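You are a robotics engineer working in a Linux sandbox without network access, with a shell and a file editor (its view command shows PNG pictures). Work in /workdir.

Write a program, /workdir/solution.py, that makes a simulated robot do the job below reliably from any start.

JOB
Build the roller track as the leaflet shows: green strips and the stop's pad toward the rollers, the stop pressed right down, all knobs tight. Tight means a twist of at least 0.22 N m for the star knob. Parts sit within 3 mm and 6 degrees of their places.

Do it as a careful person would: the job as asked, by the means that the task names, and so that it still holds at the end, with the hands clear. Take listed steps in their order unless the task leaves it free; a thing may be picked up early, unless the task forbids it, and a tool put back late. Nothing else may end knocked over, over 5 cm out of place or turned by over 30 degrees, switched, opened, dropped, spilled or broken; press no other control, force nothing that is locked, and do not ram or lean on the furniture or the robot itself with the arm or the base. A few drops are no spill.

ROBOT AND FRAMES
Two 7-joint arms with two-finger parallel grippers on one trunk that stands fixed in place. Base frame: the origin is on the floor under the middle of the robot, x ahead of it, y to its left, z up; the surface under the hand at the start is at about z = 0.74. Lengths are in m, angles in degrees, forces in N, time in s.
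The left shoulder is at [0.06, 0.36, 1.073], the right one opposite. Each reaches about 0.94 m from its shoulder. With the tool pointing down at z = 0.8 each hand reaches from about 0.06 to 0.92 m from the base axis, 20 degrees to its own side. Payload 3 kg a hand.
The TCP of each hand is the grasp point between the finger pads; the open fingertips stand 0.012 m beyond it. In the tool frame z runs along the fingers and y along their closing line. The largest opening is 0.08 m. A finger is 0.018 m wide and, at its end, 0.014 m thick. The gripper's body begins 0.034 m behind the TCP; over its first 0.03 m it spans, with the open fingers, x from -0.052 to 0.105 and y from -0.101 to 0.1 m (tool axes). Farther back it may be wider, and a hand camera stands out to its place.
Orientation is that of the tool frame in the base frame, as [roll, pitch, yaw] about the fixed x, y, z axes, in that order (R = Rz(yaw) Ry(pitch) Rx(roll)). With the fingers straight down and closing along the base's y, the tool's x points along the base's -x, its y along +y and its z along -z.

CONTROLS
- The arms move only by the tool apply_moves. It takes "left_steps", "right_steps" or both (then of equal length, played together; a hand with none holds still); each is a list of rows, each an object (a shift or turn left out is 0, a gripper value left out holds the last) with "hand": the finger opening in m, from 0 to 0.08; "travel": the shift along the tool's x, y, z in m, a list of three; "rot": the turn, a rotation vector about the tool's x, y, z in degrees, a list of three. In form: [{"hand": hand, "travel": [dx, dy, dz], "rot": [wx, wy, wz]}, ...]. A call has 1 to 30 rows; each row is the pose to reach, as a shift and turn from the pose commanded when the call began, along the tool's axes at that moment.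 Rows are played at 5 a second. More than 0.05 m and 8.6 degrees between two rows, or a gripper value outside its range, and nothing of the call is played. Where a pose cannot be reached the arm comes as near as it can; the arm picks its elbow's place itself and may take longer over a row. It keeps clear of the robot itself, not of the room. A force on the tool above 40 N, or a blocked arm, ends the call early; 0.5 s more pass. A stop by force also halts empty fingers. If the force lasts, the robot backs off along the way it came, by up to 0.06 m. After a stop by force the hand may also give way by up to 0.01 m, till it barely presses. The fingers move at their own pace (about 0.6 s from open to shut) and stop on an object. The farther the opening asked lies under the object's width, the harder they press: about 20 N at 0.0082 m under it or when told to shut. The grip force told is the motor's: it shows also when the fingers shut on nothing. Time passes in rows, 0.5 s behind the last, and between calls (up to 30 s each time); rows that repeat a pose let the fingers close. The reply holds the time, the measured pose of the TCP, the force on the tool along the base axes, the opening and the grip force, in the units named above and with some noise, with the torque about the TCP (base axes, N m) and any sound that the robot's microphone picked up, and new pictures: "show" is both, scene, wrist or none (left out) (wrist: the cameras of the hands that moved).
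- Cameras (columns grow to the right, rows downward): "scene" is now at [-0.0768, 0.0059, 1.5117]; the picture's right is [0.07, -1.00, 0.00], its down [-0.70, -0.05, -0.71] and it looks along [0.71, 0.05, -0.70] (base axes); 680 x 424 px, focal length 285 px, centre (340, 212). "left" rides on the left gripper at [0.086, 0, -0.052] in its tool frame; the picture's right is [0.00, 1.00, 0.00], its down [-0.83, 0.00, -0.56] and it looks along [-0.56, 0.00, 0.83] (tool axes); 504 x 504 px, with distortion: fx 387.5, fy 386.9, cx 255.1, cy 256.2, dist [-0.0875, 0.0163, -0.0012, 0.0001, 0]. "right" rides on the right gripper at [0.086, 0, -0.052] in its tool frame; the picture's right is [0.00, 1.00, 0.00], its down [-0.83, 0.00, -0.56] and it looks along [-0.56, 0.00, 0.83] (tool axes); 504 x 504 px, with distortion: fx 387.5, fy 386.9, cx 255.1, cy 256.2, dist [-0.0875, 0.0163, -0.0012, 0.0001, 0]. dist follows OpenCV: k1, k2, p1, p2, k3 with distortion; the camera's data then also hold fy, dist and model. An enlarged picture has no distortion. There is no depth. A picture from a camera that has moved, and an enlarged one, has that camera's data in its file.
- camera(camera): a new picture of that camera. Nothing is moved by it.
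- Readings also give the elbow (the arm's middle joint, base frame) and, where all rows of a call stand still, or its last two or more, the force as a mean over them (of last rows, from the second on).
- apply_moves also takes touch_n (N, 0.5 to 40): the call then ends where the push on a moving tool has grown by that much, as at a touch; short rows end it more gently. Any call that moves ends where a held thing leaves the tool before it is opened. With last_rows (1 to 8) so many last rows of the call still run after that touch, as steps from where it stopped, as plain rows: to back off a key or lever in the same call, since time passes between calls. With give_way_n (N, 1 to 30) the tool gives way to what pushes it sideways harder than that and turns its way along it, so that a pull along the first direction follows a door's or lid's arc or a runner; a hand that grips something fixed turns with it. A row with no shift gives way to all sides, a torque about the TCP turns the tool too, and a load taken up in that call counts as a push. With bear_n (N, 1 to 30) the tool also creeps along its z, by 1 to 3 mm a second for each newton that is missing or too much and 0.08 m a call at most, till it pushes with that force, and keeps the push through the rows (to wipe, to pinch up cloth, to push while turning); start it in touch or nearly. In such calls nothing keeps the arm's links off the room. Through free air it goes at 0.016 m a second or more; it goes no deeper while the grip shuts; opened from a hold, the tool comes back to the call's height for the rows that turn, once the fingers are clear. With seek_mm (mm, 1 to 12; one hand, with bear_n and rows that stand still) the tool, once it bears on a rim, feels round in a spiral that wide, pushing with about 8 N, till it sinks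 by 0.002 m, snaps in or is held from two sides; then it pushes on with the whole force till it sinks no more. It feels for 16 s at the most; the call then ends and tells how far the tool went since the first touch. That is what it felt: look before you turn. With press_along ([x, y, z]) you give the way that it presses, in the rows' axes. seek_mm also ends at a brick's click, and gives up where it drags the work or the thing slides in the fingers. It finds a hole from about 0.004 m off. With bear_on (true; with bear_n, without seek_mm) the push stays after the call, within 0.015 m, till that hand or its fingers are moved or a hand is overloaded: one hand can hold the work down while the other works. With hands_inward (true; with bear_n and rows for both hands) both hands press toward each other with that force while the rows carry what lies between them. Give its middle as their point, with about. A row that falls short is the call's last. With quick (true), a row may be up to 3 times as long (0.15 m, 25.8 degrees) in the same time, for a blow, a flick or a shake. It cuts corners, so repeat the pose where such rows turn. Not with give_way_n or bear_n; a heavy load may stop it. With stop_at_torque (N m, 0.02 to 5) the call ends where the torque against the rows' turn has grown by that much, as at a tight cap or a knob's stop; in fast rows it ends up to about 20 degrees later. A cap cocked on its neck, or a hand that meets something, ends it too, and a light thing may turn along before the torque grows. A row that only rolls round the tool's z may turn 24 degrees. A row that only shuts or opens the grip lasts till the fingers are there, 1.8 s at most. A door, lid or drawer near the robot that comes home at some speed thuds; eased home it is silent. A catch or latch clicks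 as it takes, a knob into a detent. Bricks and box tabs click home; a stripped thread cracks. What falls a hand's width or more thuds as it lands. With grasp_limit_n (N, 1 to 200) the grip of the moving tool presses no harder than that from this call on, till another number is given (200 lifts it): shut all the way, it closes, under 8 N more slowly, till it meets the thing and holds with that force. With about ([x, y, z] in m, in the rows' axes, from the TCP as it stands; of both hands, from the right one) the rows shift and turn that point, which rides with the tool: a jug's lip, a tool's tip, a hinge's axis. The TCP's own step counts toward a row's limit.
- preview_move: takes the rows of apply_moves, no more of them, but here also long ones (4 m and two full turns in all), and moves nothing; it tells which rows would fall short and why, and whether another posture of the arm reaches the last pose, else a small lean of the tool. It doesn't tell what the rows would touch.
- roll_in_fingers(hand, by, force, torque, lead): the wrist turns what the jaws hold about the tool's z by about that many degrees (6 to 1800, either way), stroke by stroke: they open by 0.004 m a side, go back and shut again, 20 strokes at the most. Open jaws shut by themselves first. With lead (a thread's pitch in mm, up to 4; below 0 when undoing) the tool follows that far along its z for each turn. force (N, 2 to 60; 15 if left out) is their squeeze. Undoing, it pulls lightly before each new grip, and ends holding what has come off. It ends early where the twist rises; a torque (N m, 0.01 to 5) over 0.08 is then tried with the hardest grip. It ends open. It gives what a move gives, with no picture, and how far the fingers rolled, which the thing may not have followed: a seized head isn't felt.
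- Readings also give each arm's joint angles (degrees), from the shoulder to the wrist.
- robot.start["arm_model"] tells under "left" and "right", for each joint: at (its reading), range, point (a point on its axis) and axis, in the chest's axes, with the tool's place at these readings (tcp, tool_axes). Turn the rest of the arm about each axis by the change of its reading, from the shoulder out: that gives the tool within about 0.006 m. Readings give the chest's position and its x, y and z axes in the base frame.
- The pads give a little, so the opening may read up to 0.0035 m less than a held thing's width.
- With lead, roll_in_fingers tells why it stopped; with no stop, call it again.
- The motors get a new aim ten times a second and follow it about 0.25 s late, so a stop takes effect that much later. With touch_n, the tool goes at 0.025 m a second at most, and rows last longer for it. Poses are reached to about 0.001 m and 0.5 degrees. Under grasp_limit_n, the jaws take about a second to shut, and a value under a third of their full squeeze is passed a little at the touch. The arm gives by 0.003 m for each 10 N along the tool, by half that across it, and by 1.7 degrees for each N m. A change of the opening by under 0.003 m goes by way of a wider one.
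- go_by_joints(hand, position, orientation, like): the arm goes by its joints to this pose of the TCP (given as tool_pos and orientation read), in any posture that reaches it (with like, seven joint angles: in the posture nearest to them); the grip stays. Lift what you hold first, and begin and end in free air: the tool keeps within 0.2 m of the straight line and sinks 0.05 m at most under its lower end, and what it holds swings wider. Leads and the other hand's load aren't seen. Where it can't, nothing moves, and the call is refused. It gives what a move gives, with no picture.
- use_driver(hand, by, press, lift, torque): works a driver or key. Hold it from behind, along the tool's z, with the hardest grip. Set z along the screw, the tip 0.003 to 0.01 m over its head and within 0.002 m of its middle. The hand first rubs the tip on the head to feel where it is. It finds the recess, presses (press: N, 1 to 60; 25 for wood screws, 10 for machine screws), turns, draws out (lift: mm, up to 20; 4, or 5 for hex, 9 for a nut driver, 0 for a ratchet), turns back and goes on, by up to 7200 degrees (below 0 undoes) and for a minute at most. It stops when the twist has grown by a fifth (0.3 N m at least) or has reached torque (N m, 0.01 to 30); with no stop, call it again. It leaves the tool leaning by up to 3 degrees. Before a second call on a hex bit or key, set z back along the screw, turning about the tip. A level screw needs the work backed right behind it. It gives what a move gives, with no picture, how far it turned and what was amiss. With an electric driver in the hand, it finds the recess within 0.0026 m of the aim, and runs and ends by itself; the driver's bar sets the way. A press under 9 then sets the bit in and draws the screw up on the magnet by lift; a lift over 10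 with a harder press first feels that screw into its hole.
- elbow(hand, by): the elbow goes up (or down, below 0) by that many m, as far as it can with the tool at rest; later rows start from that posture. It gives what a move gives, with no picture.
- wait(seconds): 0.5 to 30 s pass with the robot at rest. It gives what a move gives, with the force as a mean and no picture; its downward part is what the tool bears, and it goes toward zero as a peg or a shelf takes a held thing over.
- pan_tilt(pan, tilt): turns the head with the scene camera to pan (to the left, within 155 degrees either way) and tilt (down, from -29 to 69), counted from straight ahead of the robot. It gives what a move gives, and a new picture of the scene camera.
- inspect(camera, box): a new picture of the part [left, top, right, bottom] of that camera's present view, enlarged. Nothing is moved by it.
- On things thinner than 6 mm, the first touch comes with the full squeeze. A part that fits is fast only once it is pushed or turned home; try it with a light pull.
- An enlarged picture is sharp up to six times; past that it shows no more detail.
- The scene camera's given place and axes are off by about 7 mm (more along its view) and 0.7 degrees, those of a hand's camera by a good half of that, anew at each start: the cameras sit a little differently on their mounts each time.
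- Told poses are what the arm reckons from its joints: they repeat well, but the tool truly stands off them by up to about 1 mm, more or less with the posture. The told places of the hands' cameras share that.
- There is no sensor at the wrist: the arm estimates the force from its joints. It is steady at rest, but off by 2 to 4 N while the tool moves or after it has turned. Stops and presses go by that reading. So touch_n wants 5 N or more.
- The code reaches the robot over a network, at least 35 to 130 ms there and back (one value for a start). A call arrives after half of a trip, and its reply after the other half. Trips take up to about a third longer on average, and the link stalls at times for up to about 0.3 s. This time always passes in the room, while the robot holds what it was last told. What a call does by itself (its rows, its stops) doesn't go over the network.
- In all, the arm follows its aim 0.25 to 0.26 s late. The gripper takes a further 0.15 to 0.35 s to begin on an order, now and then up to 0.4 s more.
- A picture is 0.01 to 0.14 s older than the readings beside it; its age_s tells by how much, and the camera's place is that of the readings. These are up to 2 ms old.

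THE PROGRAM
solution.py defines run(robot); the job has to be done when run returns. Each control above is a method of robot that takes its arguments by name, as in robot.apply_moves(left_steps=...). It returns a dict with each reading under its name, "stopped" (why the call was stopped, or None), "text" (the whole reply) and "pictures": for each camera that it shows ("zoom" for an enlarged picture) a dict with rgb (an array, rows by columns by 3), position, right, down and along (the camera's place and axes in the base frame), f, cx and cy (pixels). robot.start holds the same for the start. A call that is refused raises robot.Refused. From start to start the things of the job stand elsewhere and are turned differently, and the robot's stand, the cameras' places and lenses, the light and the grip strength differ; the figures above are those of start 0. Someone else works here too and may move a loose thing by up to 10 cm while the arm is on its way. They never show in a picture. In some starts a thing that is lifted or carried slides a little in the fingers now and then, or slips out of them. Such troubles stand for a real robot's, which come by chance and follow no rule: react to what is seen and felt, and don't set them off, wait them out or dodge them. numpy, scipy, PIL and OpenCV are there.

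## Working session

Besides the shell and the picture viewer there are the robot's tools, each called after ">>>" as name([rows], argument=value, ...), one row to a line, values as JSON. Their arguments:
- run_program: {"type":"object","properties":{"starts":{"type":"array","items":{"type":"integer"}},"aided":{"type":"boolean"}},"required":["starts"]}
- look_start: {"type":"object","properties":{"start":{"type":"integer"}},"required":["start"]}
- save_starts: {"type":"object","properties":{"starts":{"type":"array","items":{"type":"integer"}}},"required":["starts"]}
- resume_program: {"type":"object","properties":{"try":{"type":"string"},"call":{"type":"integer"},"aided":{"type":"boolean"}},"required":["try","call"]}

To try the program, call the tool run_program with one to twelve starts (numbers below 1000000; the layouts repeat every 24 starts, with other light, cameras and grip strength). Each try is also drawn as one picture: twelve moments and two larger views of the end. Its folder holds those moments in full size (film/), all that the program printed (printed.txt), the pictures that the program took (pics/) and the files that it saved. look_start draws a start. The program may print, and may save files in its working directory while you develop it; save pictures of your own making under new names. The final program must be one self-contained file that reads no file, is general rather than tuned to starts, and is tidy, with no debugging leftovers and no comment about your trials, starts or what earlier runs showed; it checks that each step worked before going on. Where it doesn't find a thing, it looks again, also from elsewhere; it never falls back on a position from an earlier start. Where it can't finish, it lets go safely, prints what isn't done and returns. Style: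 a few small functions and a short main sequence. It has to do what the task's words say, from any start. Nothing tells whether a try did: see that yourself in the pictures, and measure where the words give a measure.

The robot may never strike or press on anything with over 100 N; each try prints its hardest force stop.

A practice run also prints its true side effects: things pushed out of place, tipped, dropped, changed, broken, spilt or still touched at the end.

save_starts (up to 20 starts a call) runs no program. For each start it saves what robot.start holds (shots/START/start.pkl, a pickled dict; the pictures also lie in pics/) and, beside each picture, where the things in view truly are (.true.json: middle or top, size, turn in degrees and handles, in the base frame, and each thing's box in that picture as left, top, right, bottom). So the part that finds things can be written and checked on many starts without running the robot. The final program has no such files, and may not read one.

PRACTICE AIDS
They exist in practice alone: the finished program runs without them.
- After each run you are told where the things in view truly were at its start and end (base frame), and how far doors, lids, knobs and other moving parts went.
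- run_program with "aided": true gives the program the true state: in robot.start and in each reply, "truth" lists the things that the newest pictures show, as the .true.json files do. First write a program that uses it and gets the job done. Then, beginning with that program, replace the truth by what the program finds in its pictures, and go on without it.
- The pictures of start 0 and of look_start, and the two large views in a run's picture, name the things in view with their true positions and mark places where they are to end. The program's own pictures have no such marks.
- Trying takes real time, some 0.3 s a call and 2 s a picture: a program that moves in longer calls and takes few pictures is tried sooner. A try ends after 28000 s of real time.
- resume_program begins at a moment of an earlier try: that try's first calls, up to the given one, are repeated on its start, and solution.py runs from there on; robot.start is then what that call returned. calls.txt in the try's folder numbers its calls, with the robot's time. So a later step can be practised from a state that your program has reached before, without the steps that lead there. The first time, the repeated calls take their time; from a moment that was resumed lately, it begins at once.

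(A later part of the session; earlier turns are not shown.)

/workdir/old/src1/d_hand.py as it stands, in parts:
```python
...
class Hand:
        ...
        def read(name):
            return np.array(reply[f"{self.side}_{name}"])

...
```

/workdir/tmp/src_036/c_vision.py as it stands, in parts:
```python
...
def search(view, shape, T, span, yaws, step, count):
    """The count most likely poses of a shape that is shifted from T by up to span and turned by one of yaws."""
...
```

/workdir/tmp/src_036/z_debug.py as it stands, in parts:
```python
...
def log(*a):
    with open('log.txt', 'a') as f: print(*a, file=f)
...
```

View /workdir/tmp/m.jpg

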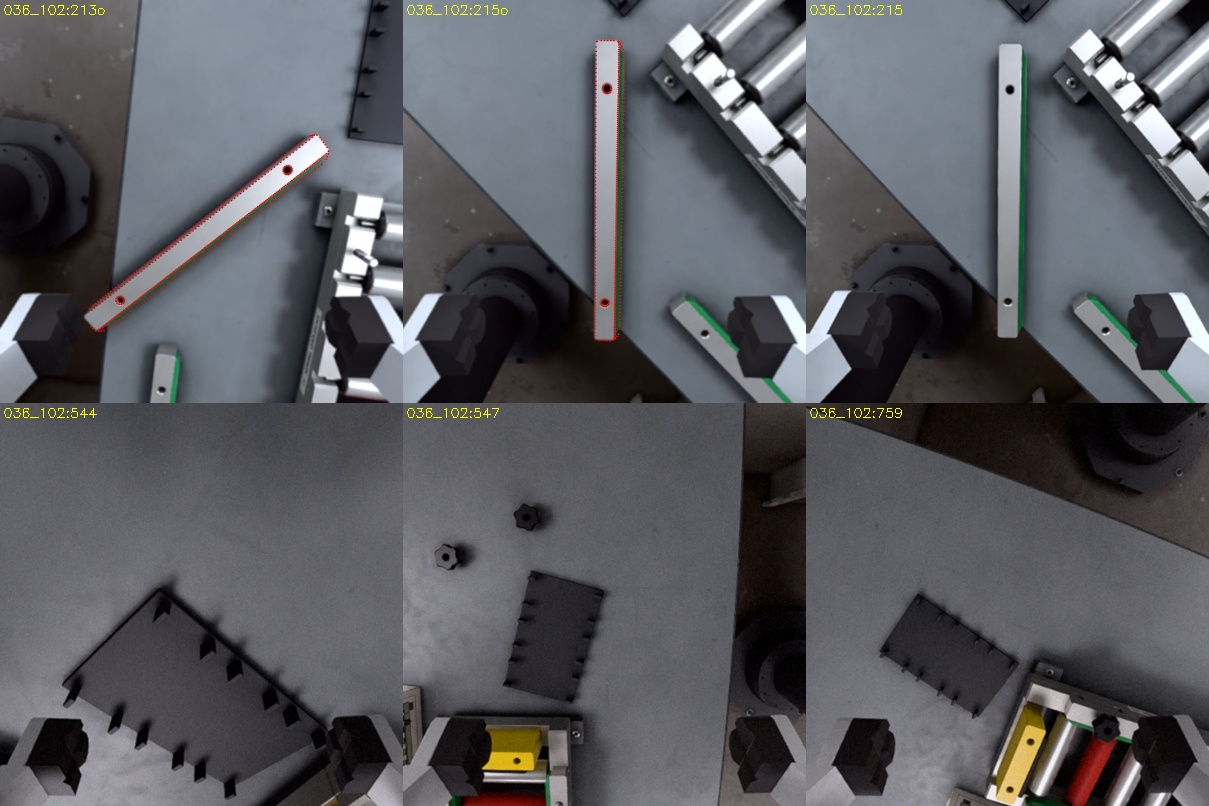

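```bash
cd /workdir && export OMP_NUM_THREADS=1 && dev/pm 3 1.0 036_102:757 036_102:761 036_102:764 036_102:555 036_102:766 036_102:755
```

```text
(no output)
```

View /workdir/tmp/m.jpg

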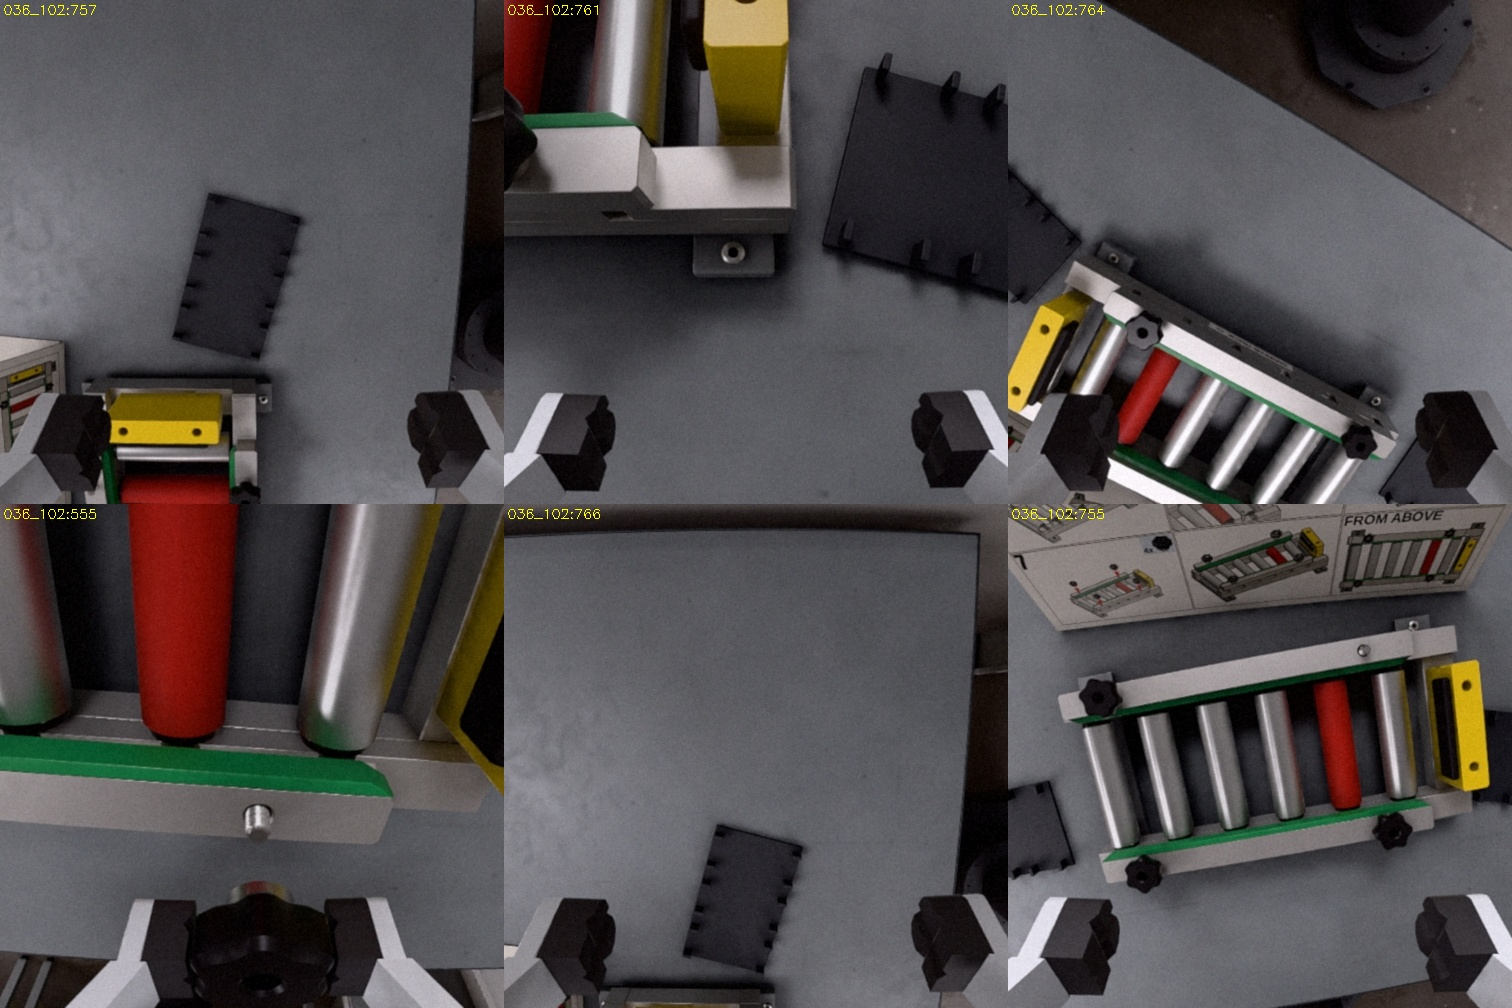

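```bash
cd /workdir && ls runs/036_start102/film/ && python3 -c "
import cv2,glob
fs=sorted(glob.glob('runs/036_start102/film/*'))
for f in fs: print(f, cv2.imread(f).shape)
"; sed -n '538,544p' runs/036_start102/calls.txt | cut -c1-200
```

```text
00_0s.png
01_52s.png
02_132s.png
03_213s.png
04_345s.png
05_660s.png
06_815s.png
07_1114s.png
08_1372s.png
09_1739s.png
10_2411s.png
11_2616s.png
runs/036_start102/film/00_0s.png (400, 640, 3)
runs/036_start102/film/01_52s.png (400, 640, 3)
runs/036_start102/film/02_132s.png (400, 640, 3)
runs/036_start102/film/03_213s.png (400, 640, 3)
runs/036_start102/film/04_345s.png (400, 640, 3)
runs/036_start102/film/05_660s.png (400, 640, 3)
runs/036_start102/film/06_815s.png (400, 640, 3)
runs/036_start102/film/07_1114s.png (400, 640, 3)
runs/036_start102/film/08_1372s.png (400, 640, 3)
runs/036_start102/film/09_1739s.png (400, 640, 3)
runs/036_start102/film/10_2411s.png (400, 640, 3)
runs/036_start102/film/11_2616s.png (400, 640, 3)
538 932.1 s camera
539 933.6 s apply_moves
540 938.2 s apply_moves
541 939.5 s apply_moves
542 941.3 s apply_moves
543 946.5 s apply_moves
544 946.6 s camera
```

```bash
cd /workdir && python3 -c "
import cv2,numpy as np
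a=cv2.imread('runs/036_start102/film/11_2616s.png')[130:380,130:550]
b=cv2.imread('runs/036_start102/film/00_0s.png')[130:380,130:550]
cv2.imwrite('tmp/m.jpg',np.vstack([cv2.resize(x,None,fx=2.6,fy=2.6,interpolation=cv2.INTER_CUBIC) for x in (a,b)]))
"
```

```text
(no output)
```

View /workdir/tmp/m.jpg

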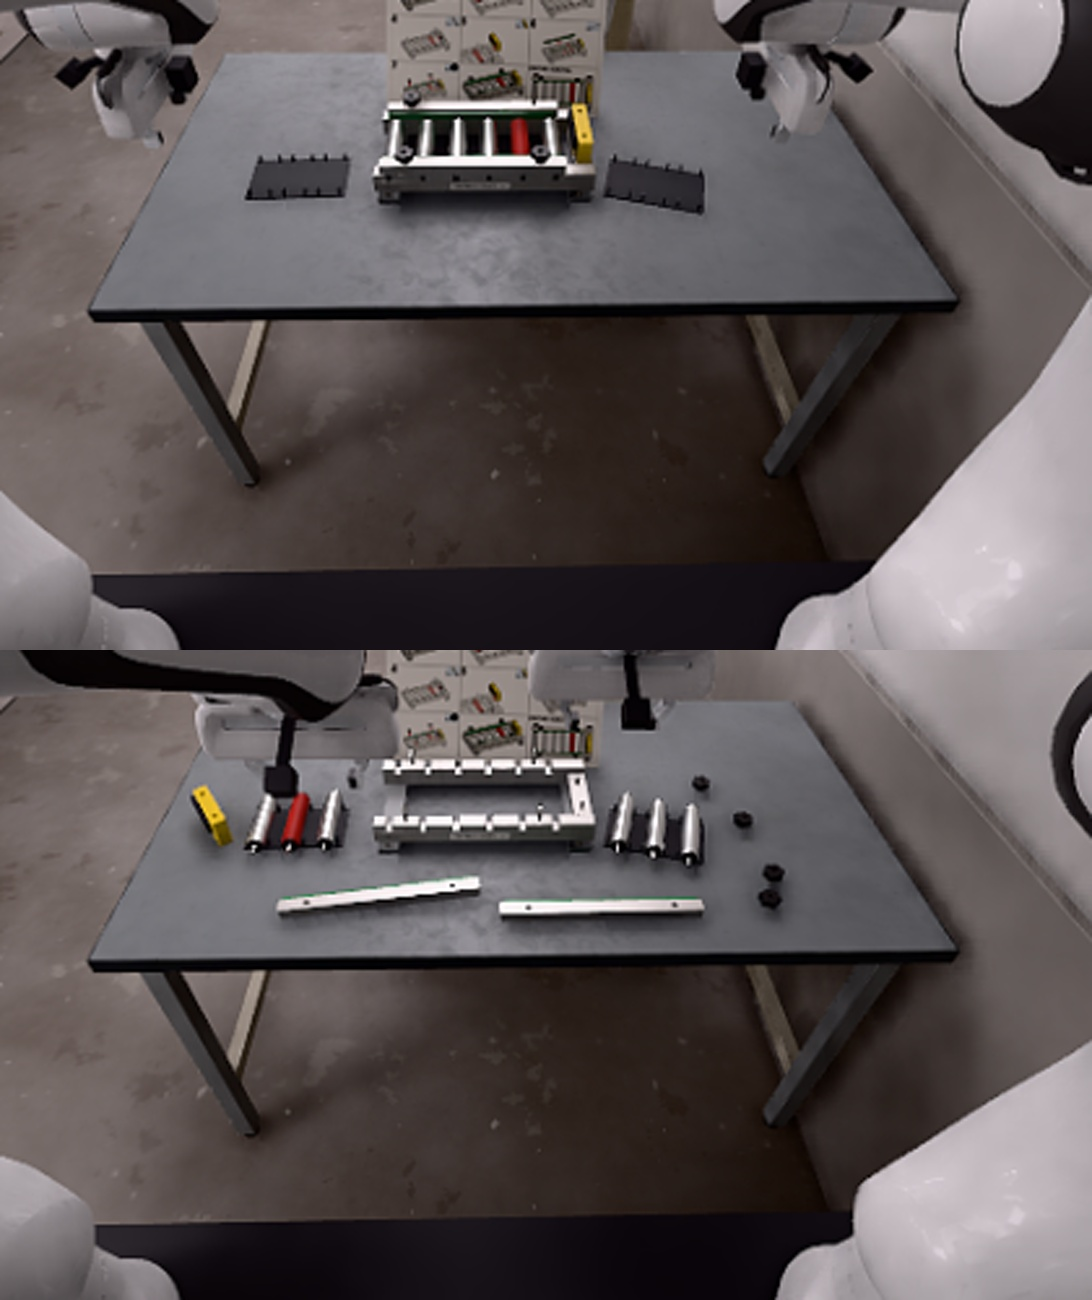

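```bash
cd /workdir && for f in runs/0[12]*/log.txt runs/030*/log.txt runs/036*/log.txt; do python3 - "$f" <<'E'
import sys,re
L=open(sys.argv[1]).read().split('\n'); step=''
for i,l in enumerate(L):
    if l.startswith('STEP'): step=' '.join(l.split()[1:4])
    if 'held thing left' in l and l.strip().startswith('#'):
        m=re.search(r'#(\d+) . [\d.]+ (\[.*?\])',l); row=re.search(r'row (\d+)',l).group(1)
        heard=[re.search(r"'heard': '(.*?)'",x).group(1).count('thud') for x in L[i:i+5] if 'heard' in x]
        src=next((re.search(r'(\[.*?\])',x).group(1) for x in L[i-1::-1] if x.strip().startswith('#')),'')
        print(sys.argv[1][5:-8],step,m.group(1),'from',re.sub(r'\.\d','',src),'at',re.sub(r'\.\d','',m.group(2)),'row',row,heard)
E
done
```

```text
024_start25 4 fit_roller right 77 from [-27 -364 20] at [-27 -348 150] row 7 []
024_start25 8 pass_stop left 167 from [-9 455 41] at [-22 365 150] row 9 []
024_start25 20 start_knob right 636 from [-79 111 93] at [-76 107 155] row 4 []
024_start29 12 pass_far_rail left 214 from [-253 235 16] at [-243 226 149] row 8 []
024_start37 5 fit_roller right 86 from [-33 -315 19] at [-32 -283 148] row 8 []
024_start45 20 start_knob right 611 from [-79 113 105] at [-79 114 147] row 4 []
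025_start55 11 pass_far_rail left 188 from [-228 227 15] at [-197 200 83] row 8 []
025_start56 17 pass_knob right 490 from [-139 -467 15] at [-153 -207 102] row 15 []
025_start59 6 fit_roller left 121 from [-71 272 22] at [-41 35 118] row 15 []
025_start59 6 fit_roller left 135 from [-78 220 21] at [-71 180 118] row 8 []
025_start63 4 fit_roller right 72 from [-86 -378 21] at [-30 -19 120] row 21 []
025_start70 20 start_knob right 615 from [32 -355 17] at [-42 -192 122] row 13 [1]
027_start55 12 fit_near_rail right 268 from [-78 186 215] at [-76 -5 120] row 21 [1]
028_start55 12 fit_near_rail right 286 from [-79 186 215] at [-218 -189 89] row 11 []
029_start72 9 fit_stop right 185 from [-75 0 92] at [-49 -62 133] row 8 []
029_start79 4 fit_roller right 72 from [-29 -275 21] at [-24 -225 108] row 7 []
029_start79 13 pass_knob right 284 from [-157 -434 15] at [-170 -341 57] row 9 []
029_start79 18 start_knob right 604 from [1 -519 17] at [-180 -160 68] row 22 []
029_start80 16 start_knob right 489 from [-140 -467 14] at [-120 -351 57] row 11 []
029_start80 16 start_knob right 505 from [-132 -425 15] at [-91 -175 118] row 19 []
030_start87 14 start_knob left 307 from [-181 -1 19] at [-125 250 84] row 17 []
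030_start87 18 start_knob right 615 from [-12 -511 18] at [-181 -28 68] row 27 []
030_start93 16 start_knob right 498 from [-44 -471 16] at [-55 -349 59] row 12 []
030_start93 16 start_knob right 525 from [-176 -2 20] at [-179 -0 37] row 12 []
036_start100 12 fit_near_rail right 236 from [-79 187 216] at [-226 -196 60] row 7 []
036_start100 18 start_knob right 576 from [-26 -509 18] at [-181 -188 69] row 20 []
036_start100 18 start_knob right 590 from [-172 -290 19] at [-174 -146 60] row 10 []
036_start102 6 fit_roller left 113 from [-67 307 23] at [-36 223 98] row 9 []
036_start102 11 fit_far_rail left 204 from [-212 144 16] at [-245 122 68] row 23 [1]
036_start102 16 start_knob right 540 from [-172 -487 15] at [-109 -227 118] row 21 [4]
036_start98 11 fit_far_rail left 187 from [-251 284 16] at [-252 215 114] row 15 []
```

```bash
cd /workdir && dev/lb 036_start100 570 625 x; echo; dev/lb 036_start98 296 330 | cut -c1-150; echo;  dev/lb 036_start106 560 610 x
```

```text
 seen 0571_r knob [-26.1 -509.8 0.2]-120:0.91
  grasp 0574_r KNOB n2 d [-0.1 0.1 0.6] [0 0 0] at [-26.2 -509.7 0.8] [0 0 -120.3] q 0.77
 #576 r 1053.3 [-181 -188.7 69.5] 40 35.5 F [-2.4 1.9 0.7] w 0 18.3 stopped in row 20 (right hand): the held thing left the tool; the commanded pose is now the measured o
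TROUBLE 576 stopped in row 20 (right hand): the held thing left the tool; the commanded pose is now the measured one
 seen 0580_r knob [-107.1 -329.8 17.1]88:0.35 up[0.5 0.9 0]
 seen 0583_r knob [-172.1 -290.1 -0.2]-13:0.85 [68.9 -385.6 -0.3]-136:0.85
 seen 0585_r knob [-172.5 -291.3 -0.4]108:0.91
  grasp 0588_r KNOB n2 d [-0.1 -0.1 0.3] [0 0 0] at [-172.7 -291.4 -0.1] [0 0 108.2] q 0.79
 #590 r 1103.7 [-174.9 -146.1 60.9] 6.9 35 F [-0.5 2 1.7] w 0 18.2 stopped in row 10 (right hand): the held thing left the tool; the commanded pose is now the measured on
TROUBLE 590 stopped in row 10 (right hand): the held thing left the tool; the commanded pose is now the measured one
 seen 0594_r knob
 seen 0597_r knob [68.1 -386.8 -0.3]104:0.85 [-241.1 -204.4 18.3]116:0.58 up[0.6 0.8 0] [-107.9 -327.7 18.2]90:0.34 up[0.5 0.9 0.1]
 seen 0599_r knob [-214.9 -190.3 14.7]-65:0.60 up[0.1 1 0]
  grasp 0602_r KNOB n2 d [-0.7 -1 0] [0 0 0] at [-215.6 -191.3 14.7] [76.2 -53.7 -46.5] q 0.69
 seen 0610_r knob [-179.1 1.2 -0.5]35:0.77
  grasp 0613_r KNOB n2 d [-0.2 -0.2 0] [0 0 0.1] at [-179.3 1 -0.5] [0 0 34.7] q 0.82
  m 0616_r KNOB n2 d [0 0.1 0.5] [0 0 0] at [-79 112.3 104.6] [-0.1 -0.1 100.1] q 0.68 F[-0.5 -0.5 -0.9]0.72
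  m 0618_r KNOB n2 d [0.1 0.2 0.2] [0 0 0] at [-78.8 112.2 83.2] [0 -0.1 100.1] q 0.54 F[-0.7 -0.4 -0.9]0.78
 #621 r 1201.3 [-78.7 111.9 95.6] -5.6 35.1 F [-2.1 -1.1 -3.3] w 32.4 22.9 TOUCH
 #622 r 1203 [-78.7 111.9 95.6] -5.6 35.1 F [-3.3 -1.4 -4.4] w 32.4 23.4 TOUCH
STEP 19 tighten_knob left call 624 15:31:22

  m 0296_l KNOB n26 d [0 -0.6 0] [0 0.2 0.1] at [79 110.5 83.1] [0.1 0.3 126.8] q 0.45 F[0 -0.5 -0.7]0.47
 #297 l 549.9 [79.6 113.3 100.9] 5.9 34.7 F [0.1 -2.1 0.6] w 32.8 33.1
  m 0298_l KNOB n20 d [0.3 0.2 0.7] [-0.1 0 -0.2] at [79.3 113 84.3] [0 0.4 126.1] q 0.48 F[0.5 -1 -0.6]0.48
 #299 l 551.6 [79.5 111.9 99.8] 6.1 35.2 F [-0.5 -2.1 0.5] w 32.8 32.5
  m 0300_l KNOB n22 d [0.1 -0.1 0.6] [0.1 0 0] at [79.4 111.6 83.8] [-0.1 -0.5 126.7] q 0.46 F[0.4 -0.6 -0.8]0.48
 #301 l 554.3 [79.5 111.8 99.4] 6.1 35.5 F [0.6 -0.3 1] w 32.8 32.6 TOUCH
 #302 l 556.1 [79.2 111.4 99.1] 6.1 35.2 F [-0.6 0.3 0.2] w 32.8 32.2 TOUCH
 #303 l 557.9 [78.7 111.4 99.3] -40.2 35.1 F [-2.2 0.8 -0.1] w 32.8 32.2
 #304 l 561.8 [79.3 111.6 118.5] -40.2 35.1 F [0.3 -0.2 -0.4] w 32.8 32.8
TROUBLE 304 the knob's thread hasn't taken
 #305 l 566.4 [-273.7 30.5 39.4] 5.4 18.8 F [1.8 0.5 0.2] w 32.8 32.6
 #306 l 568.4 [-273 30.8 18.4] 5.4 18.8 F [-0.6 -0.4 1] w 32.8 32.7 TOUCH
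 #307 l 569.6 [-273 30.8 18.3] 5.4 18.8 F [-0.7 -0.3 0.8] w 42.8 0.1
 #308 l 571.1 [-273.4 30.9 78.6] 5.5 18.8 F [-1.3 0.6 -0.5] w 42.8 0.1
 #309 l 573.1 [-293.6 27.8 101] 5.9 17.9 F [-0.3 1.1 0.5] w 79.8 0.2
 seen 0310_l knob [-275.3 28.7 -1.3]61:0.66
 #311 l 582.2 [-274.8 28.3 62.8] 0.8 35 F [0.1 -1.6 0.3] w 46.8 0.1
 #312 l 584.5 [-274.1 28.7 17.3] 0.9 35 F [-0.4 -0.5 1.1] w 46.8 0.1
  grasp 0313_l KNOB n2 d [-0.1 -0.3 0.5] [0 0 0] at [-275.4 28.4 -0.9] [0 0 61] q 0.86
 #314 l 586.5 [-274.5 28.8 17.6] 0.9 35 F [-0.3 -0.1 0.6] w 32.5 32.6
 #315 l 594.4 [80.1 146.1 115.6] 6.2 34.9 F [-0.9 1 0.1] w 32.5 32.8
 #316 l 595.7 [80 111.5 121.6] 6.2 34.9 F [-0.7 0.8 -0.5] w 32.5 32.3
  m 0317_l KNOB n2 d [-0.7 -0.1 -0.2] [0 0 0] at [78.4 111.3 103] [-0.1 0.2 66.2] q 0.69 F[0.8 -1.2 -0.1]0.52
 #318 l 597.7 [80.2 112 102.2] 6.2 34.9 F [0 0.4 0] w 32.5 32.4
  m 0319_l KNOB n2 d [0.3 -0.6 0.5] [0 0 0] at [78.9 111.1 84] [-0.2 0.2 66.2] q 0.77 F[0.4 -0.6 -0.9]0.46
 #320 l 599.2 [80 113.2 102] 5.3 34.9 F [-0.3 0.3 -0.1] w 32.5 32.7
  m 0321_l KNOB n2 d [0.2 0.2 0.4] [0 0 0] at [78.8 112.7 84.2] [0.4 0 65.7] q 0.76 F[0.4 -0.9 -0.9]0.49
 #322 l 600.7 [80.6 113 101] 6.3 35.4 F [-0.1 0 -0.2] w 32.5 33.1
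  m 0323_l KNOB n2 d [-0.3 -0.2 0.1] [0 0 0] at [79.3 112.2 83.3] [-0.4 -0.2 66.3] q 0.78 F[0.3 -0.7 -0.7]0.48
 #324 l 602.9 [80 112.9 95.8] 6.1 35.5 F [-3.4 3.5 5.9] w 32.2 32.9
 #325 l 604.6 [80.7 111.8 95.9] -39.8 35.4 F [-7.2 0.7 7.1] w 31.9 31.2
 #326 l 607.2 [80.7 111.8 95.9] -39.8 35.4 F [0 0.8 -0.8] w 31.9 31 TOUCH
 #327 l 609 [80.7 111.8 95.9] -39.8 35.4 F [-0.2 0.8 -1] w 31.9 31 TOUCH
 #328 l 610.1 [80.9 110.9 96.5] -39.8 35.4 F [-0.2 -0.1 -0.6] w 42 0
 #329 l 611.7 [80.9 111.5 156.2] -39.8 35.4 F [0 -0.1 -1.4] w 42 0.1
STEP 15 tighten_knob left call 329 15:18:47
 #330 l 614.6 [78.6 111.6 89.2] 6.3 34.8 F [0.9 -0.8 -1.2] w 45.9 0

  see_knob 0560_r KNOB n2 d [-0.3 -0.2 0.1] [0 -0.1 -24.9] at [-79.3 -112.2 69.9] [0 -0.1 -23.5] q 0.81
  see_knob 0564_r KNOB n2 d [-0.4 -0.1 -0.2] [0 -0.1 25.5] at [-79.4 -112.1 69.7] [0.1 0 -148] q 0.78
  see_knob 0568_r KNOB n8 d [-0.4 0.1 0.1] [0.1 -0.2 27.7] at [-79.4 -111.9 69.8] [0 -0.2 89.7] q 0.81
  see_knob 0572_r KNOB n2 d [-0.5 -0.2 -0.1] [0 -0.1 -22.7] at [-79.5 -112.2 69.7] [0 -0.1 37.1] q 0.78
  see_knob 0576_r KNOB n2 d [-0.5 -0.2 0.1] [0 -0.1 23.6] at [-79.5 -112.2 69.9] [0.1 -0.1 -89.3] q 0.82
  see_knob 0580_r KNOB n8 d [-0.4 -0.2 0] [0.1 -0.1 28.7] at [-79.4 -112.2 69.8] [-0.1 -0.2 149.4] q 0.80
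  see_knob 0584_r KNOB n2 d [-0.4 -0.3 0] [0 -0.1 -22.4] at [-79.4 -112.3 69.8] [-0.1 -0.1 96.9] q 0.73
  see_knob 0588_r KNOB n6 d [-0.3 0.1 0.5] [0 -0.1 24.7] at [-79.3 -111.9 70.4] [0 -0.1 -28.3] q 0.63
TROUBLE 588 the knob isn't down and tight
  see_knob 0593_r KNOB n16 d [-0.2 -0.2 -3.7] [-0.1 0.1 32.6] at [-79.2 -112.2 70.3] [-0.1 0.1 32.6] q 0.71
  see_knob 0597_r KNOB n2 d [-0.4 -0.2 -0.4] [0 -0.1 28] at [-79.4 -112.2 69.8] [0.1 -0.1 -89.4] q 0.84
  see_knob 0601_r KNOB n8 d [-0.5 0 -0.1] [0.1 -0.2 28.9] at [-79.5 -112 69.8] [0.2 0 -90.5] q 0.79
STEP 18 start_knob right call 602 15:28:42
 seen 0605_r knob [42.2 -496.2 -0.5]32:0.79 [-40.9 -507.4 -0.3]43:0.68
 seen 0607_r knob [-41.5 -507.3 -0.9]-22:0.92
  grasp 0610_r KNOB n2 d [-0.5 0.5 0.4] [0 0 0] at [-42 -506.8 -0.5] [0 0 -21.7] q 0.63
```

```bash
cd /workdir && grep -A48 "0560_r" runs/036_start106/log.txt | sed -E 's/ q \[[^]]*\]//; s/ +/ /g' | cut -c1-150 | head -30; cat dev/kn
```

```text
 fit see_knob 0560_r KNOB n2 d [-0.3 -0.2 0.1] [0.0 -0.1 -24.9] at [-79.3 -112.2 69.9] [0.0 -0.1 -23.5] q 0.81
 #561 r 1010.3 [-79.8 -112.1 89.1] yaw -9.7 lean 0.0 F [2.2 0.2 -0.9] M [0.61 0.04 -0.26] w 32.0 31.7 TWIST 
 #562 r 1011.8 [-79.3 -111.9 89.5] yaw 6.2 lean 0.2 F [-0.1 -0.3 -0.5] M [0.03 0.13 -0.07] w 45.9 0.0 
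 #563 r 1012.6 [-79.1 -112.3 89.0] yaw 4.6 lean 0.1 F [0.6 0.5 -0.3] M [-0.05 0.14 0.05] w 45.9 0.1 
 fit see_knob 0564_r KNOB n2 d [-0.4 -0.1 -0.2] [0.0 -0.1 25.5] at [-79.4 -112.1 69.7] [0.1 0.0 -148.0] q 0.78
 #565 r 1014.7 [-79.5 -112.3 88.4] yaw -12.0 lean 0.2 F [0.5 1.4 0.4] M [-0.36 0.14 -0.37] w 32.0 34.8 TWIST 
 #566 r 1016.5 [-79.3 -113.1 88.6] yaw 6.0 lean 0.2 F [0.0 -0.4 -0.4] M [0.22 0.10 0.10] w 45.9 0.1 
 #567 r 1017.2 [-79.3 -110.8 88.9] yaw 4.9 lean 0.2 F [-0.7 -0.7 -1.0] M [0.07 -0.13 -0.15] w 45.9 0.1 
 fit see_knob 0568_r KNOB n8 d [-0.4 0.1 0.1] [0.1 -0.2 27.7] at [-79.4 -111.9 69.8] [-0.0 -0.2 89.7] q 0.81
 #569 r 1019.0 [-78.2 -112.1 88.6] yaw -0.8 lean 0.2 F [1.6 -0.3 0.4] M [-0.21 0.12 0.11] w 32.3 34.6 TWIST 
 #570 r 1020.2 [-78.5 -112.5 88.7] yaw 5.6 lean 0.2 F [1.2 1.0 1.8] M [0.01 0.18 0.13] w 46.2 0.1 
 #571 r 1020.9 [-78.8 -111.2 89.1] yaw 5.0 lean 0.2 F [0.7 0.6 2.1] M [0.03 0.16 0.14] w 46.2 0.0 
 fit see_knob 0572_r KNOB n2 d [-0.5 -0.2 -0.1] [0.0 -0.1 -22.7] at [-79.5 -112.2 69.7] [-0.0 -0.1 37.1] q 0.78
 #573 r 1022.9 [-78.6 -112.4 89.0] yaw -11.2 lean 0.1 F [1.7 0.5 -1.1] M [0.12 -0.19 -0.27] w 32.0 34.6 TWIST 
 #574 r 1024.8 [-78.7 -112.3 89.4] yaw 6.2 lean 0.1 F [-0.2 0.7 -1.4] M [0.00 -0.04 0.02] w 45.9 0.1 
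 #575 r 1025.6 [-78.8 -111.7 88.3] yaw 4.6 lean 0.2 F [0.0 0.4 -1.1] M [-0.05 -0.11 -0.03] w 45.9 0.1 
 fit see_knob 0576_r KNOB n2 d [-0.5 -0.2 0.1] [-0.0 -0.1 23.6] at [-79.5 -112.2 69.9] [0.1 -0.1 -89.3] q 0.82
 #577 r 1027.6 [-78.5 -112.1 88.0] yaw -12.2 lean 0.0 F [-2.3 -1.0 1.1] M [0.18 -0.06 -0.50] w 32.0 30.8 TWIST 
 #578 r 1029.3 [-78.4 -111.7 88.0] yaw 5.8 lean 0.3 F [-1.1 -0.3 -0.3] M [0.12 -0.01 0.03] w 46.1 0.1 
 #579 r 1030.0 [-79.3 -113.0 89.2] yaw 4.7 lean 0.4 F [-1.4 -0.1 -1.0] M [-0.02 -0.12 -0.09] w 46.1 0.0 
 fit see_knob 0580_r KNOB n8 d [-0.4 -0.2 -0.0] [0.1 -0.1 28.7] at [-79.4 -112.2 69.8] [-0.1 -0.2 149.4] q 0.80
 #581 r 1031.7 [-79.3 -112.4 89.3] yaw 1.7 lean 0.3 F [2.9 1.6 0.4] M [-0.46 -0.11 -0.23] w 32.6 32.3 TWIST 
 #582 r 1032.9 [-80.1 -112.9 88.8] yaw 5.6 lean 0.3 F [0.9 -0.9 0.6] M [0.15 -0.04 0.06] w 45.6 0.1 
 #583 r 1033.6 [-78.5 -111.2 89.0] yaw 5.1 lean 0.3 F [0.4 -0.5 0.5] M [0.02 -0.05 0.09] w 45.6 0.1 
 fit see_knob 0584_r KNOB n2 d [-0.4 -0.3 0.0] [0.0 -0.1 -22.4] at [-79.4 -112.3 69.8] [-0.1 -0.1 96.9] q 0.73
 #585 r 1035.3 [-78.1 -112.2 89.2] yaw -9.7 lean 0.0 F [-1.0 -1.2 0.9] M [-0.37 0.26 -0.41] w 32.0 35.0 TWIST 
 #586 r 1037.1 [-78.2 -111.8 89.4] yaw 5.6 lean 0.1 F [0.5 0.7 -0.1] M [-0.04 0.04 0.07] w 45.9 0.0 
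 #587 r 1037.8 [-78.6 -112.6 89.0] yaw 4.9 lean 0.1 F [0.3 0.4 0.1] M [0.05 0.03 0.07] w 45.9 0.1 
 fit see_knob 0588_r KNOB n6 d [-0.3 0.1 0.5] [-0.0 -0.1 24.7] at [-79.3 -111.9 70.4] [0.0 -0.1 -28.3] q 0.63
TROUBLE 588 the knob isn't down and tight
#!/usr/bin/env python3
# knob summary: kn RUN STEP [last n]
import sys,re,glob,numpy as np
on=False; rows=[]; prev=None; mv=None
for l in open(glob.glob(f'/workdir/runs/{sys.argv[1]}')[0]+'/log.txt'):
    if l.startswith('STEP'): on=l.split()[1]==sys.argv[2]
    if not on: continue
    if l.startswith('TROUBLE'): rows.append('\n'+l[:50]+'\n')
    m=re.search(r'#(\d+).*yaw (\S+) .* F \[(.*?)\] M \[(.*?)\] w (\S+)',l)
    if m and float(m[5])<36: mv=f"#{m[1]} F{np.linalg.norm([float(x) for x in m[3].split()]):.0f} M{m[4].split()[2]}"+('T' if 'TWIST' in l else '')
    m=re.search(r'see_knob.* at \[(.*?)\] \[(.*?)\] q (\S+)',l)
    if m:
        y=float(m[2].split()[2]); d=None if prev is None else (prev-y+5)%60-5; prev=y
        rows.append(f"{mv} z{m[1].split()[2]} d{d if d is None else round(d)} q{m[3][1:]} |"); mv=None
print(len(rows),*rows[-int(sys.argv[3]) if len(sys.argv)>3 else 0:])
```

```bash
cd /workdir && cat > dev/kn2.py <<'E'
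import sys,re,glob,numpy as np
for f in sorted(glob.glob(f'/workdir/runs/{sys.argv[1]}/log.txt')):
    steps={}; cur=None
    for l in open(f):
        if l.startswith('STEP'):
            cur=steps.setdefault(l.split()[1],[]) if 'tighten' in l else None; prev=None; y0=None; mv=None
        if cur is None: continue
        m=re.search(r'#(\d+).*yaw (\S+) .* F \[(.*?)\] M \[(.*?)\] w (\S+)',l)
        if m and float(m[5])<38: mv=f"{(y0-float(m[2]))%360:3.0f}°{float(m[4].split()[2]):+.2f}"+('T' if 'TWIST' in l else ' ')
        elif m: y0=float(m[2])
        m=re.search(r'see_knob.* at \[(.*?)\] \[(.*?)\] q (\S+)',l)
        if m:
            y=float(m[2].split()[2]); d=0 if prev is None else (prev-y+15)%60-15; prev=y
            cur.append(f"{mv} d{d:+3.0f}")
    for k,v in steps.items(): print(f[-12:-8].strip('trs'),k,len(v),' |'.join(v[-int(sys.argv[2]):]))
E
python3 dev/kn2.py '036*' 5 | sort -k2,2n
```

```text
100 15 20  47°-0.14  d-14 | 46°+0.18  d-14 | 46°+0.26  d+25 | 46°+0.31  d +1 | 30°+0.19  d +2
101 15 20  46°-0.08  d-14 | 46°-0.06  d-13 | 45°+0.25  d+27 | 45°+0.26  d +2 | 30°+0.35  d +0
102 15 30  30°+0.00  d+30 | 46°+0.09  d+22 | 22°-0.01T d -5 | 21°-0.14T d -1 | 21°-0.03T d +0
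103 15 20  47°-0.08  d-13 | 45°+0.05T d-14 |  8°-0.31T d +5 | 14°+0.12T d +1 | 11°-0.31T d +0
104 15 25  46°+0.00  d-13 | 46°+0.07  d+41 | 46°+0.46  d+30 |  8°-0.02T d +0 |  9°+0.17T d +1
105 15 25  46°+0.19  d-15 | 46°-0.05  d-14 | 46°+0.20  d+23 | 45°+0.26  d +0 | 30°+0.01  d +1
106 15 20  46°+0.26  d-14 | 46°+0.37  d-15 | 44°-0.62T d+20 | 11°-0.26T d +4 | 15°-0.11T d +0
107 15 25  46°+0.19  d-13 | 46°+0.05  d-12 | 21°+0.15T d+14 | 22°+0.06T d +0 | 23°+0.01T d -0
96 15 20  46°+0.14  d-15 | 46°+0.19  d+42 | 45°+0.46T d+24 | 10°+0.39T d +3 | 12°-0.12T d +0
97 15 21  46°+0.21  d-15 | 26°-0.17T d+13 | 10°-0.03T d+10 | 14°+0.15T d +4 | 29°+0.36  d +0
98 15 20  46°+0.16  d-14 | 46°+0.24  d+44 | 45°-0.04T d+13 | 45°+0.54  d +1 | 30°+0.19  d +0
99 15 20  46°-0.14  d-13 | 46°+0.18  d-14 | 45°-0.12T d+33 | 15°+0.20T d -0 | 30°+0.09  d +1
100 17 15 142°+0.42T d+15 | 26°-0.12T d+26 | 34°-0.08T d +9 |  2°+0.01T d +0 |  1°+0.45T d -0
101 17 16 150°+0.11  d+30 |150°+0.06  d+31 | 87°-0.02T d+27 |126°-0.03T d +4 | 17°+0.02T d +1
102 17 17 150°+0.04  d+29 |150°+0.12  d+30 | 72°-0.27T d -6 |  3°-0.29T d +4 |  4°-0.27T d +1
103 17 19  67°+0.17T d +8 |  2°+0.02T d +7 |  1°+0.12T d +5 |  2°-0.43T d +1 |  3°-0.19T d +1
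104 17 18 150°-0.32  d+31 | 66°+0.00T d +8 | 36°-0.13T d +7 |  1°+0.11T d +1 |  3°-0.49T d +2
105 17 16 150°-0.25  d+24 |150°+0.00  d+23 |150°+0.29  d+23 |150°-0.01  d +3 | 30°-0.12  d -0
106 17 28   3°-0.23T d -8 | 15°-0.41T d +5 | 15°-0.41T d -1 | 16°+0.11T d +2 | 17°-0.31T d +1
107 17 18 150°+0.04  d+31 | 36°+0.01T d+38 |  7°-0.26T d+10 | 10°-0.01T d +3 | 13°-0.11T d -0
96 17 17 126°+0.22T d+10 | 18°+0.04T d +3 | 27°-0.30T d +8 |  1°+0.14T d +3 |360°+0.49T d +3
97 17 18 150°+0.24  d+30 | 44°-0.10T d-14 |  3°-0.07T d +6 |  5°-0.41T d +1 |  8°-0.21T d +3
98 17 17 150°-0.04  d+30 |150°-0.16  d+30 | 40°+0.03T d+42 |  3°-0.30T d +4 |  7°-0.10T d +3
99 17 19  12°-0.19T d +8 | 14°-0.37T d +3 | 20°-0.15T d +6 | 20°-0.20T d -1 | 21°+0.17T d +1
100 19 17 150°+0.26  d+30 | 81°+0.07T d+16 | 18°+0.08T d +8 | 20°+0.12T d -0 | 19°+0.07T d +1
101 19 16 150°+0.26  d+23 | 37°+0.11T d+31 | 11°-0.09T d+10 | 14°+0.23T d +0 | 12°+0.12T d +0
102 19 16 150°-0.13  d+33 |150°-0.11  d+28 | 99°-0.43T d+31 |  1°+0.23T d +0 |  2°-0.06T d +0
103 19 18 150°-0.14  d+30 | 39°+0.22T d-14 | 14°-0.45T d+10 | 16°-0.45T d +2 | 16°-0.25T d +0
104 19 17 150°+0.25  d+30 |101°+0.40T d+44 | 17°+0.10T d+17 | 13°-0.16T d +3 | 14°-0.19T d +1
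105 19 16 150°+0.00  d+24 | 32°+0.12T d+25 | 47°+0.22T d +9 | 44°-0.05T d +2 | 17°+0.19T d +0
106 19 17 150°-0.17  d+30 |150°-0.14  d+29 | 95°-0.26T d +8 |  2°-0.34T d -0 |  3°-0.19T d -0
107 19 17 150°+0.09  d+31 | 80°-0.24T d+20 | 16°-0.32T d +8 | 18°-0.31T d +0 | 17°-0.09T d +2
96 19 16 150°-0.07  d+28 |150°-0.20  d+30 | 90°-0.04T d+30 | 13°-0.29T d +4 | 17°-0.30T d +4
97 19 16 150°-0.15  d+28 |150°-0.15  d+30 | 95°-0.39T d+33 | 11°-0.35T d +1 | 13°+0.14T d +2
98 19 17 150°-0.08  d+29 | 95°-0.43T d+22 | 30°-0.27T d +8 |  7°-0.19T d -0 |  3°-0.20T d +0
99 19 16 150°-0.01  d+31 |150°-0.06  d+34 |150°-0.14  d+26 | 68°-0.11T d +1 |  0°+0.20T d -1
100 21 20  46°-0.02  d-13 | 46°-0.11  d-14 | 18°-0.28T d+17 | 46°+0.36T d -0 | 30°+0.39  d -0
101 21 20  46°+0.07  d-13 | 46°-0.02  d+44 | 46°+0.03  d+19 | 46°+0.21  d +0 | 29°+0.32  d +0
103 21 21  46°+0.05  d-14 | 16°+0.11T d+19 | 26°-0.22T d+11 | 28°+0.54T d +1 | 28°+0.08T d -0
104 21 20  46°+0.03  d-14 | 46°+0.21  d-14 | 25°-0.16T d+28 | 27°+0.13T d -1 | 27°-0.16T d +2
105 21 25  46°-0.10  d-14 | 46°+0.44  d-14 | 45°+0.22  d+11 | 46°+0.65T d +0 | 30°-0.05  d -2
106 21 25  46°-0.14  d-14 | 46°+0.43  d+44 | 45°+0.43T d+17 |  9°+0.19T d -0 | 29°+0.43  d +0
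107 21 22  11°-0.19T d -0 |  2°+0.05T d +5 | 35°-0.50T d +4 |  1°+0.24T d +2 |  1°-0.02T d +1
96 21 21  46°-0.12  d-15 | 17°-0.21T d+21 | 20°-0.22T d +4 | 23°+0.53T d +2 | 29°+0.00T d +0
97 21 20  46°+0.01  d-14 | 46°-0.19T d-13 | 27°-0.58T d+19 |  1°+0.05T d +0 |  0°+0.01T d +0
98 21 26  46°+0.25  d-13 | 46°-0.09  d+25 | 22°+0.32T d +5 | 22°+0.32T d +0 | 27°-0.04T d +0
99 21 25  46°-0.17  d-14 | 46°-0.05  d+44 | 46°+0.04  d+24 | 46°-0.16  d +1 | 20°-0.21T d +0
```

```bash
cd /workdir && ls runs/036_start102/pics | sed -n '1,3p' && export OMP_NUM_THREADS=1 && dev/pm 2 1.5 036_102:755 036_102:764 && python3 -c "
import cv2,numpy as np
a=cv2.imread('tmp/m.jpg').astype(np.float32); a=cv2.GaussianBlur(a,(0,0),1.0)
cv2.imwrite('tmp/m.jpg',(255*(a/140).clip(0,1)**0.6).astype(np.uint8))"
```

```text
000_left.json
000_left.png
000_right.json
```

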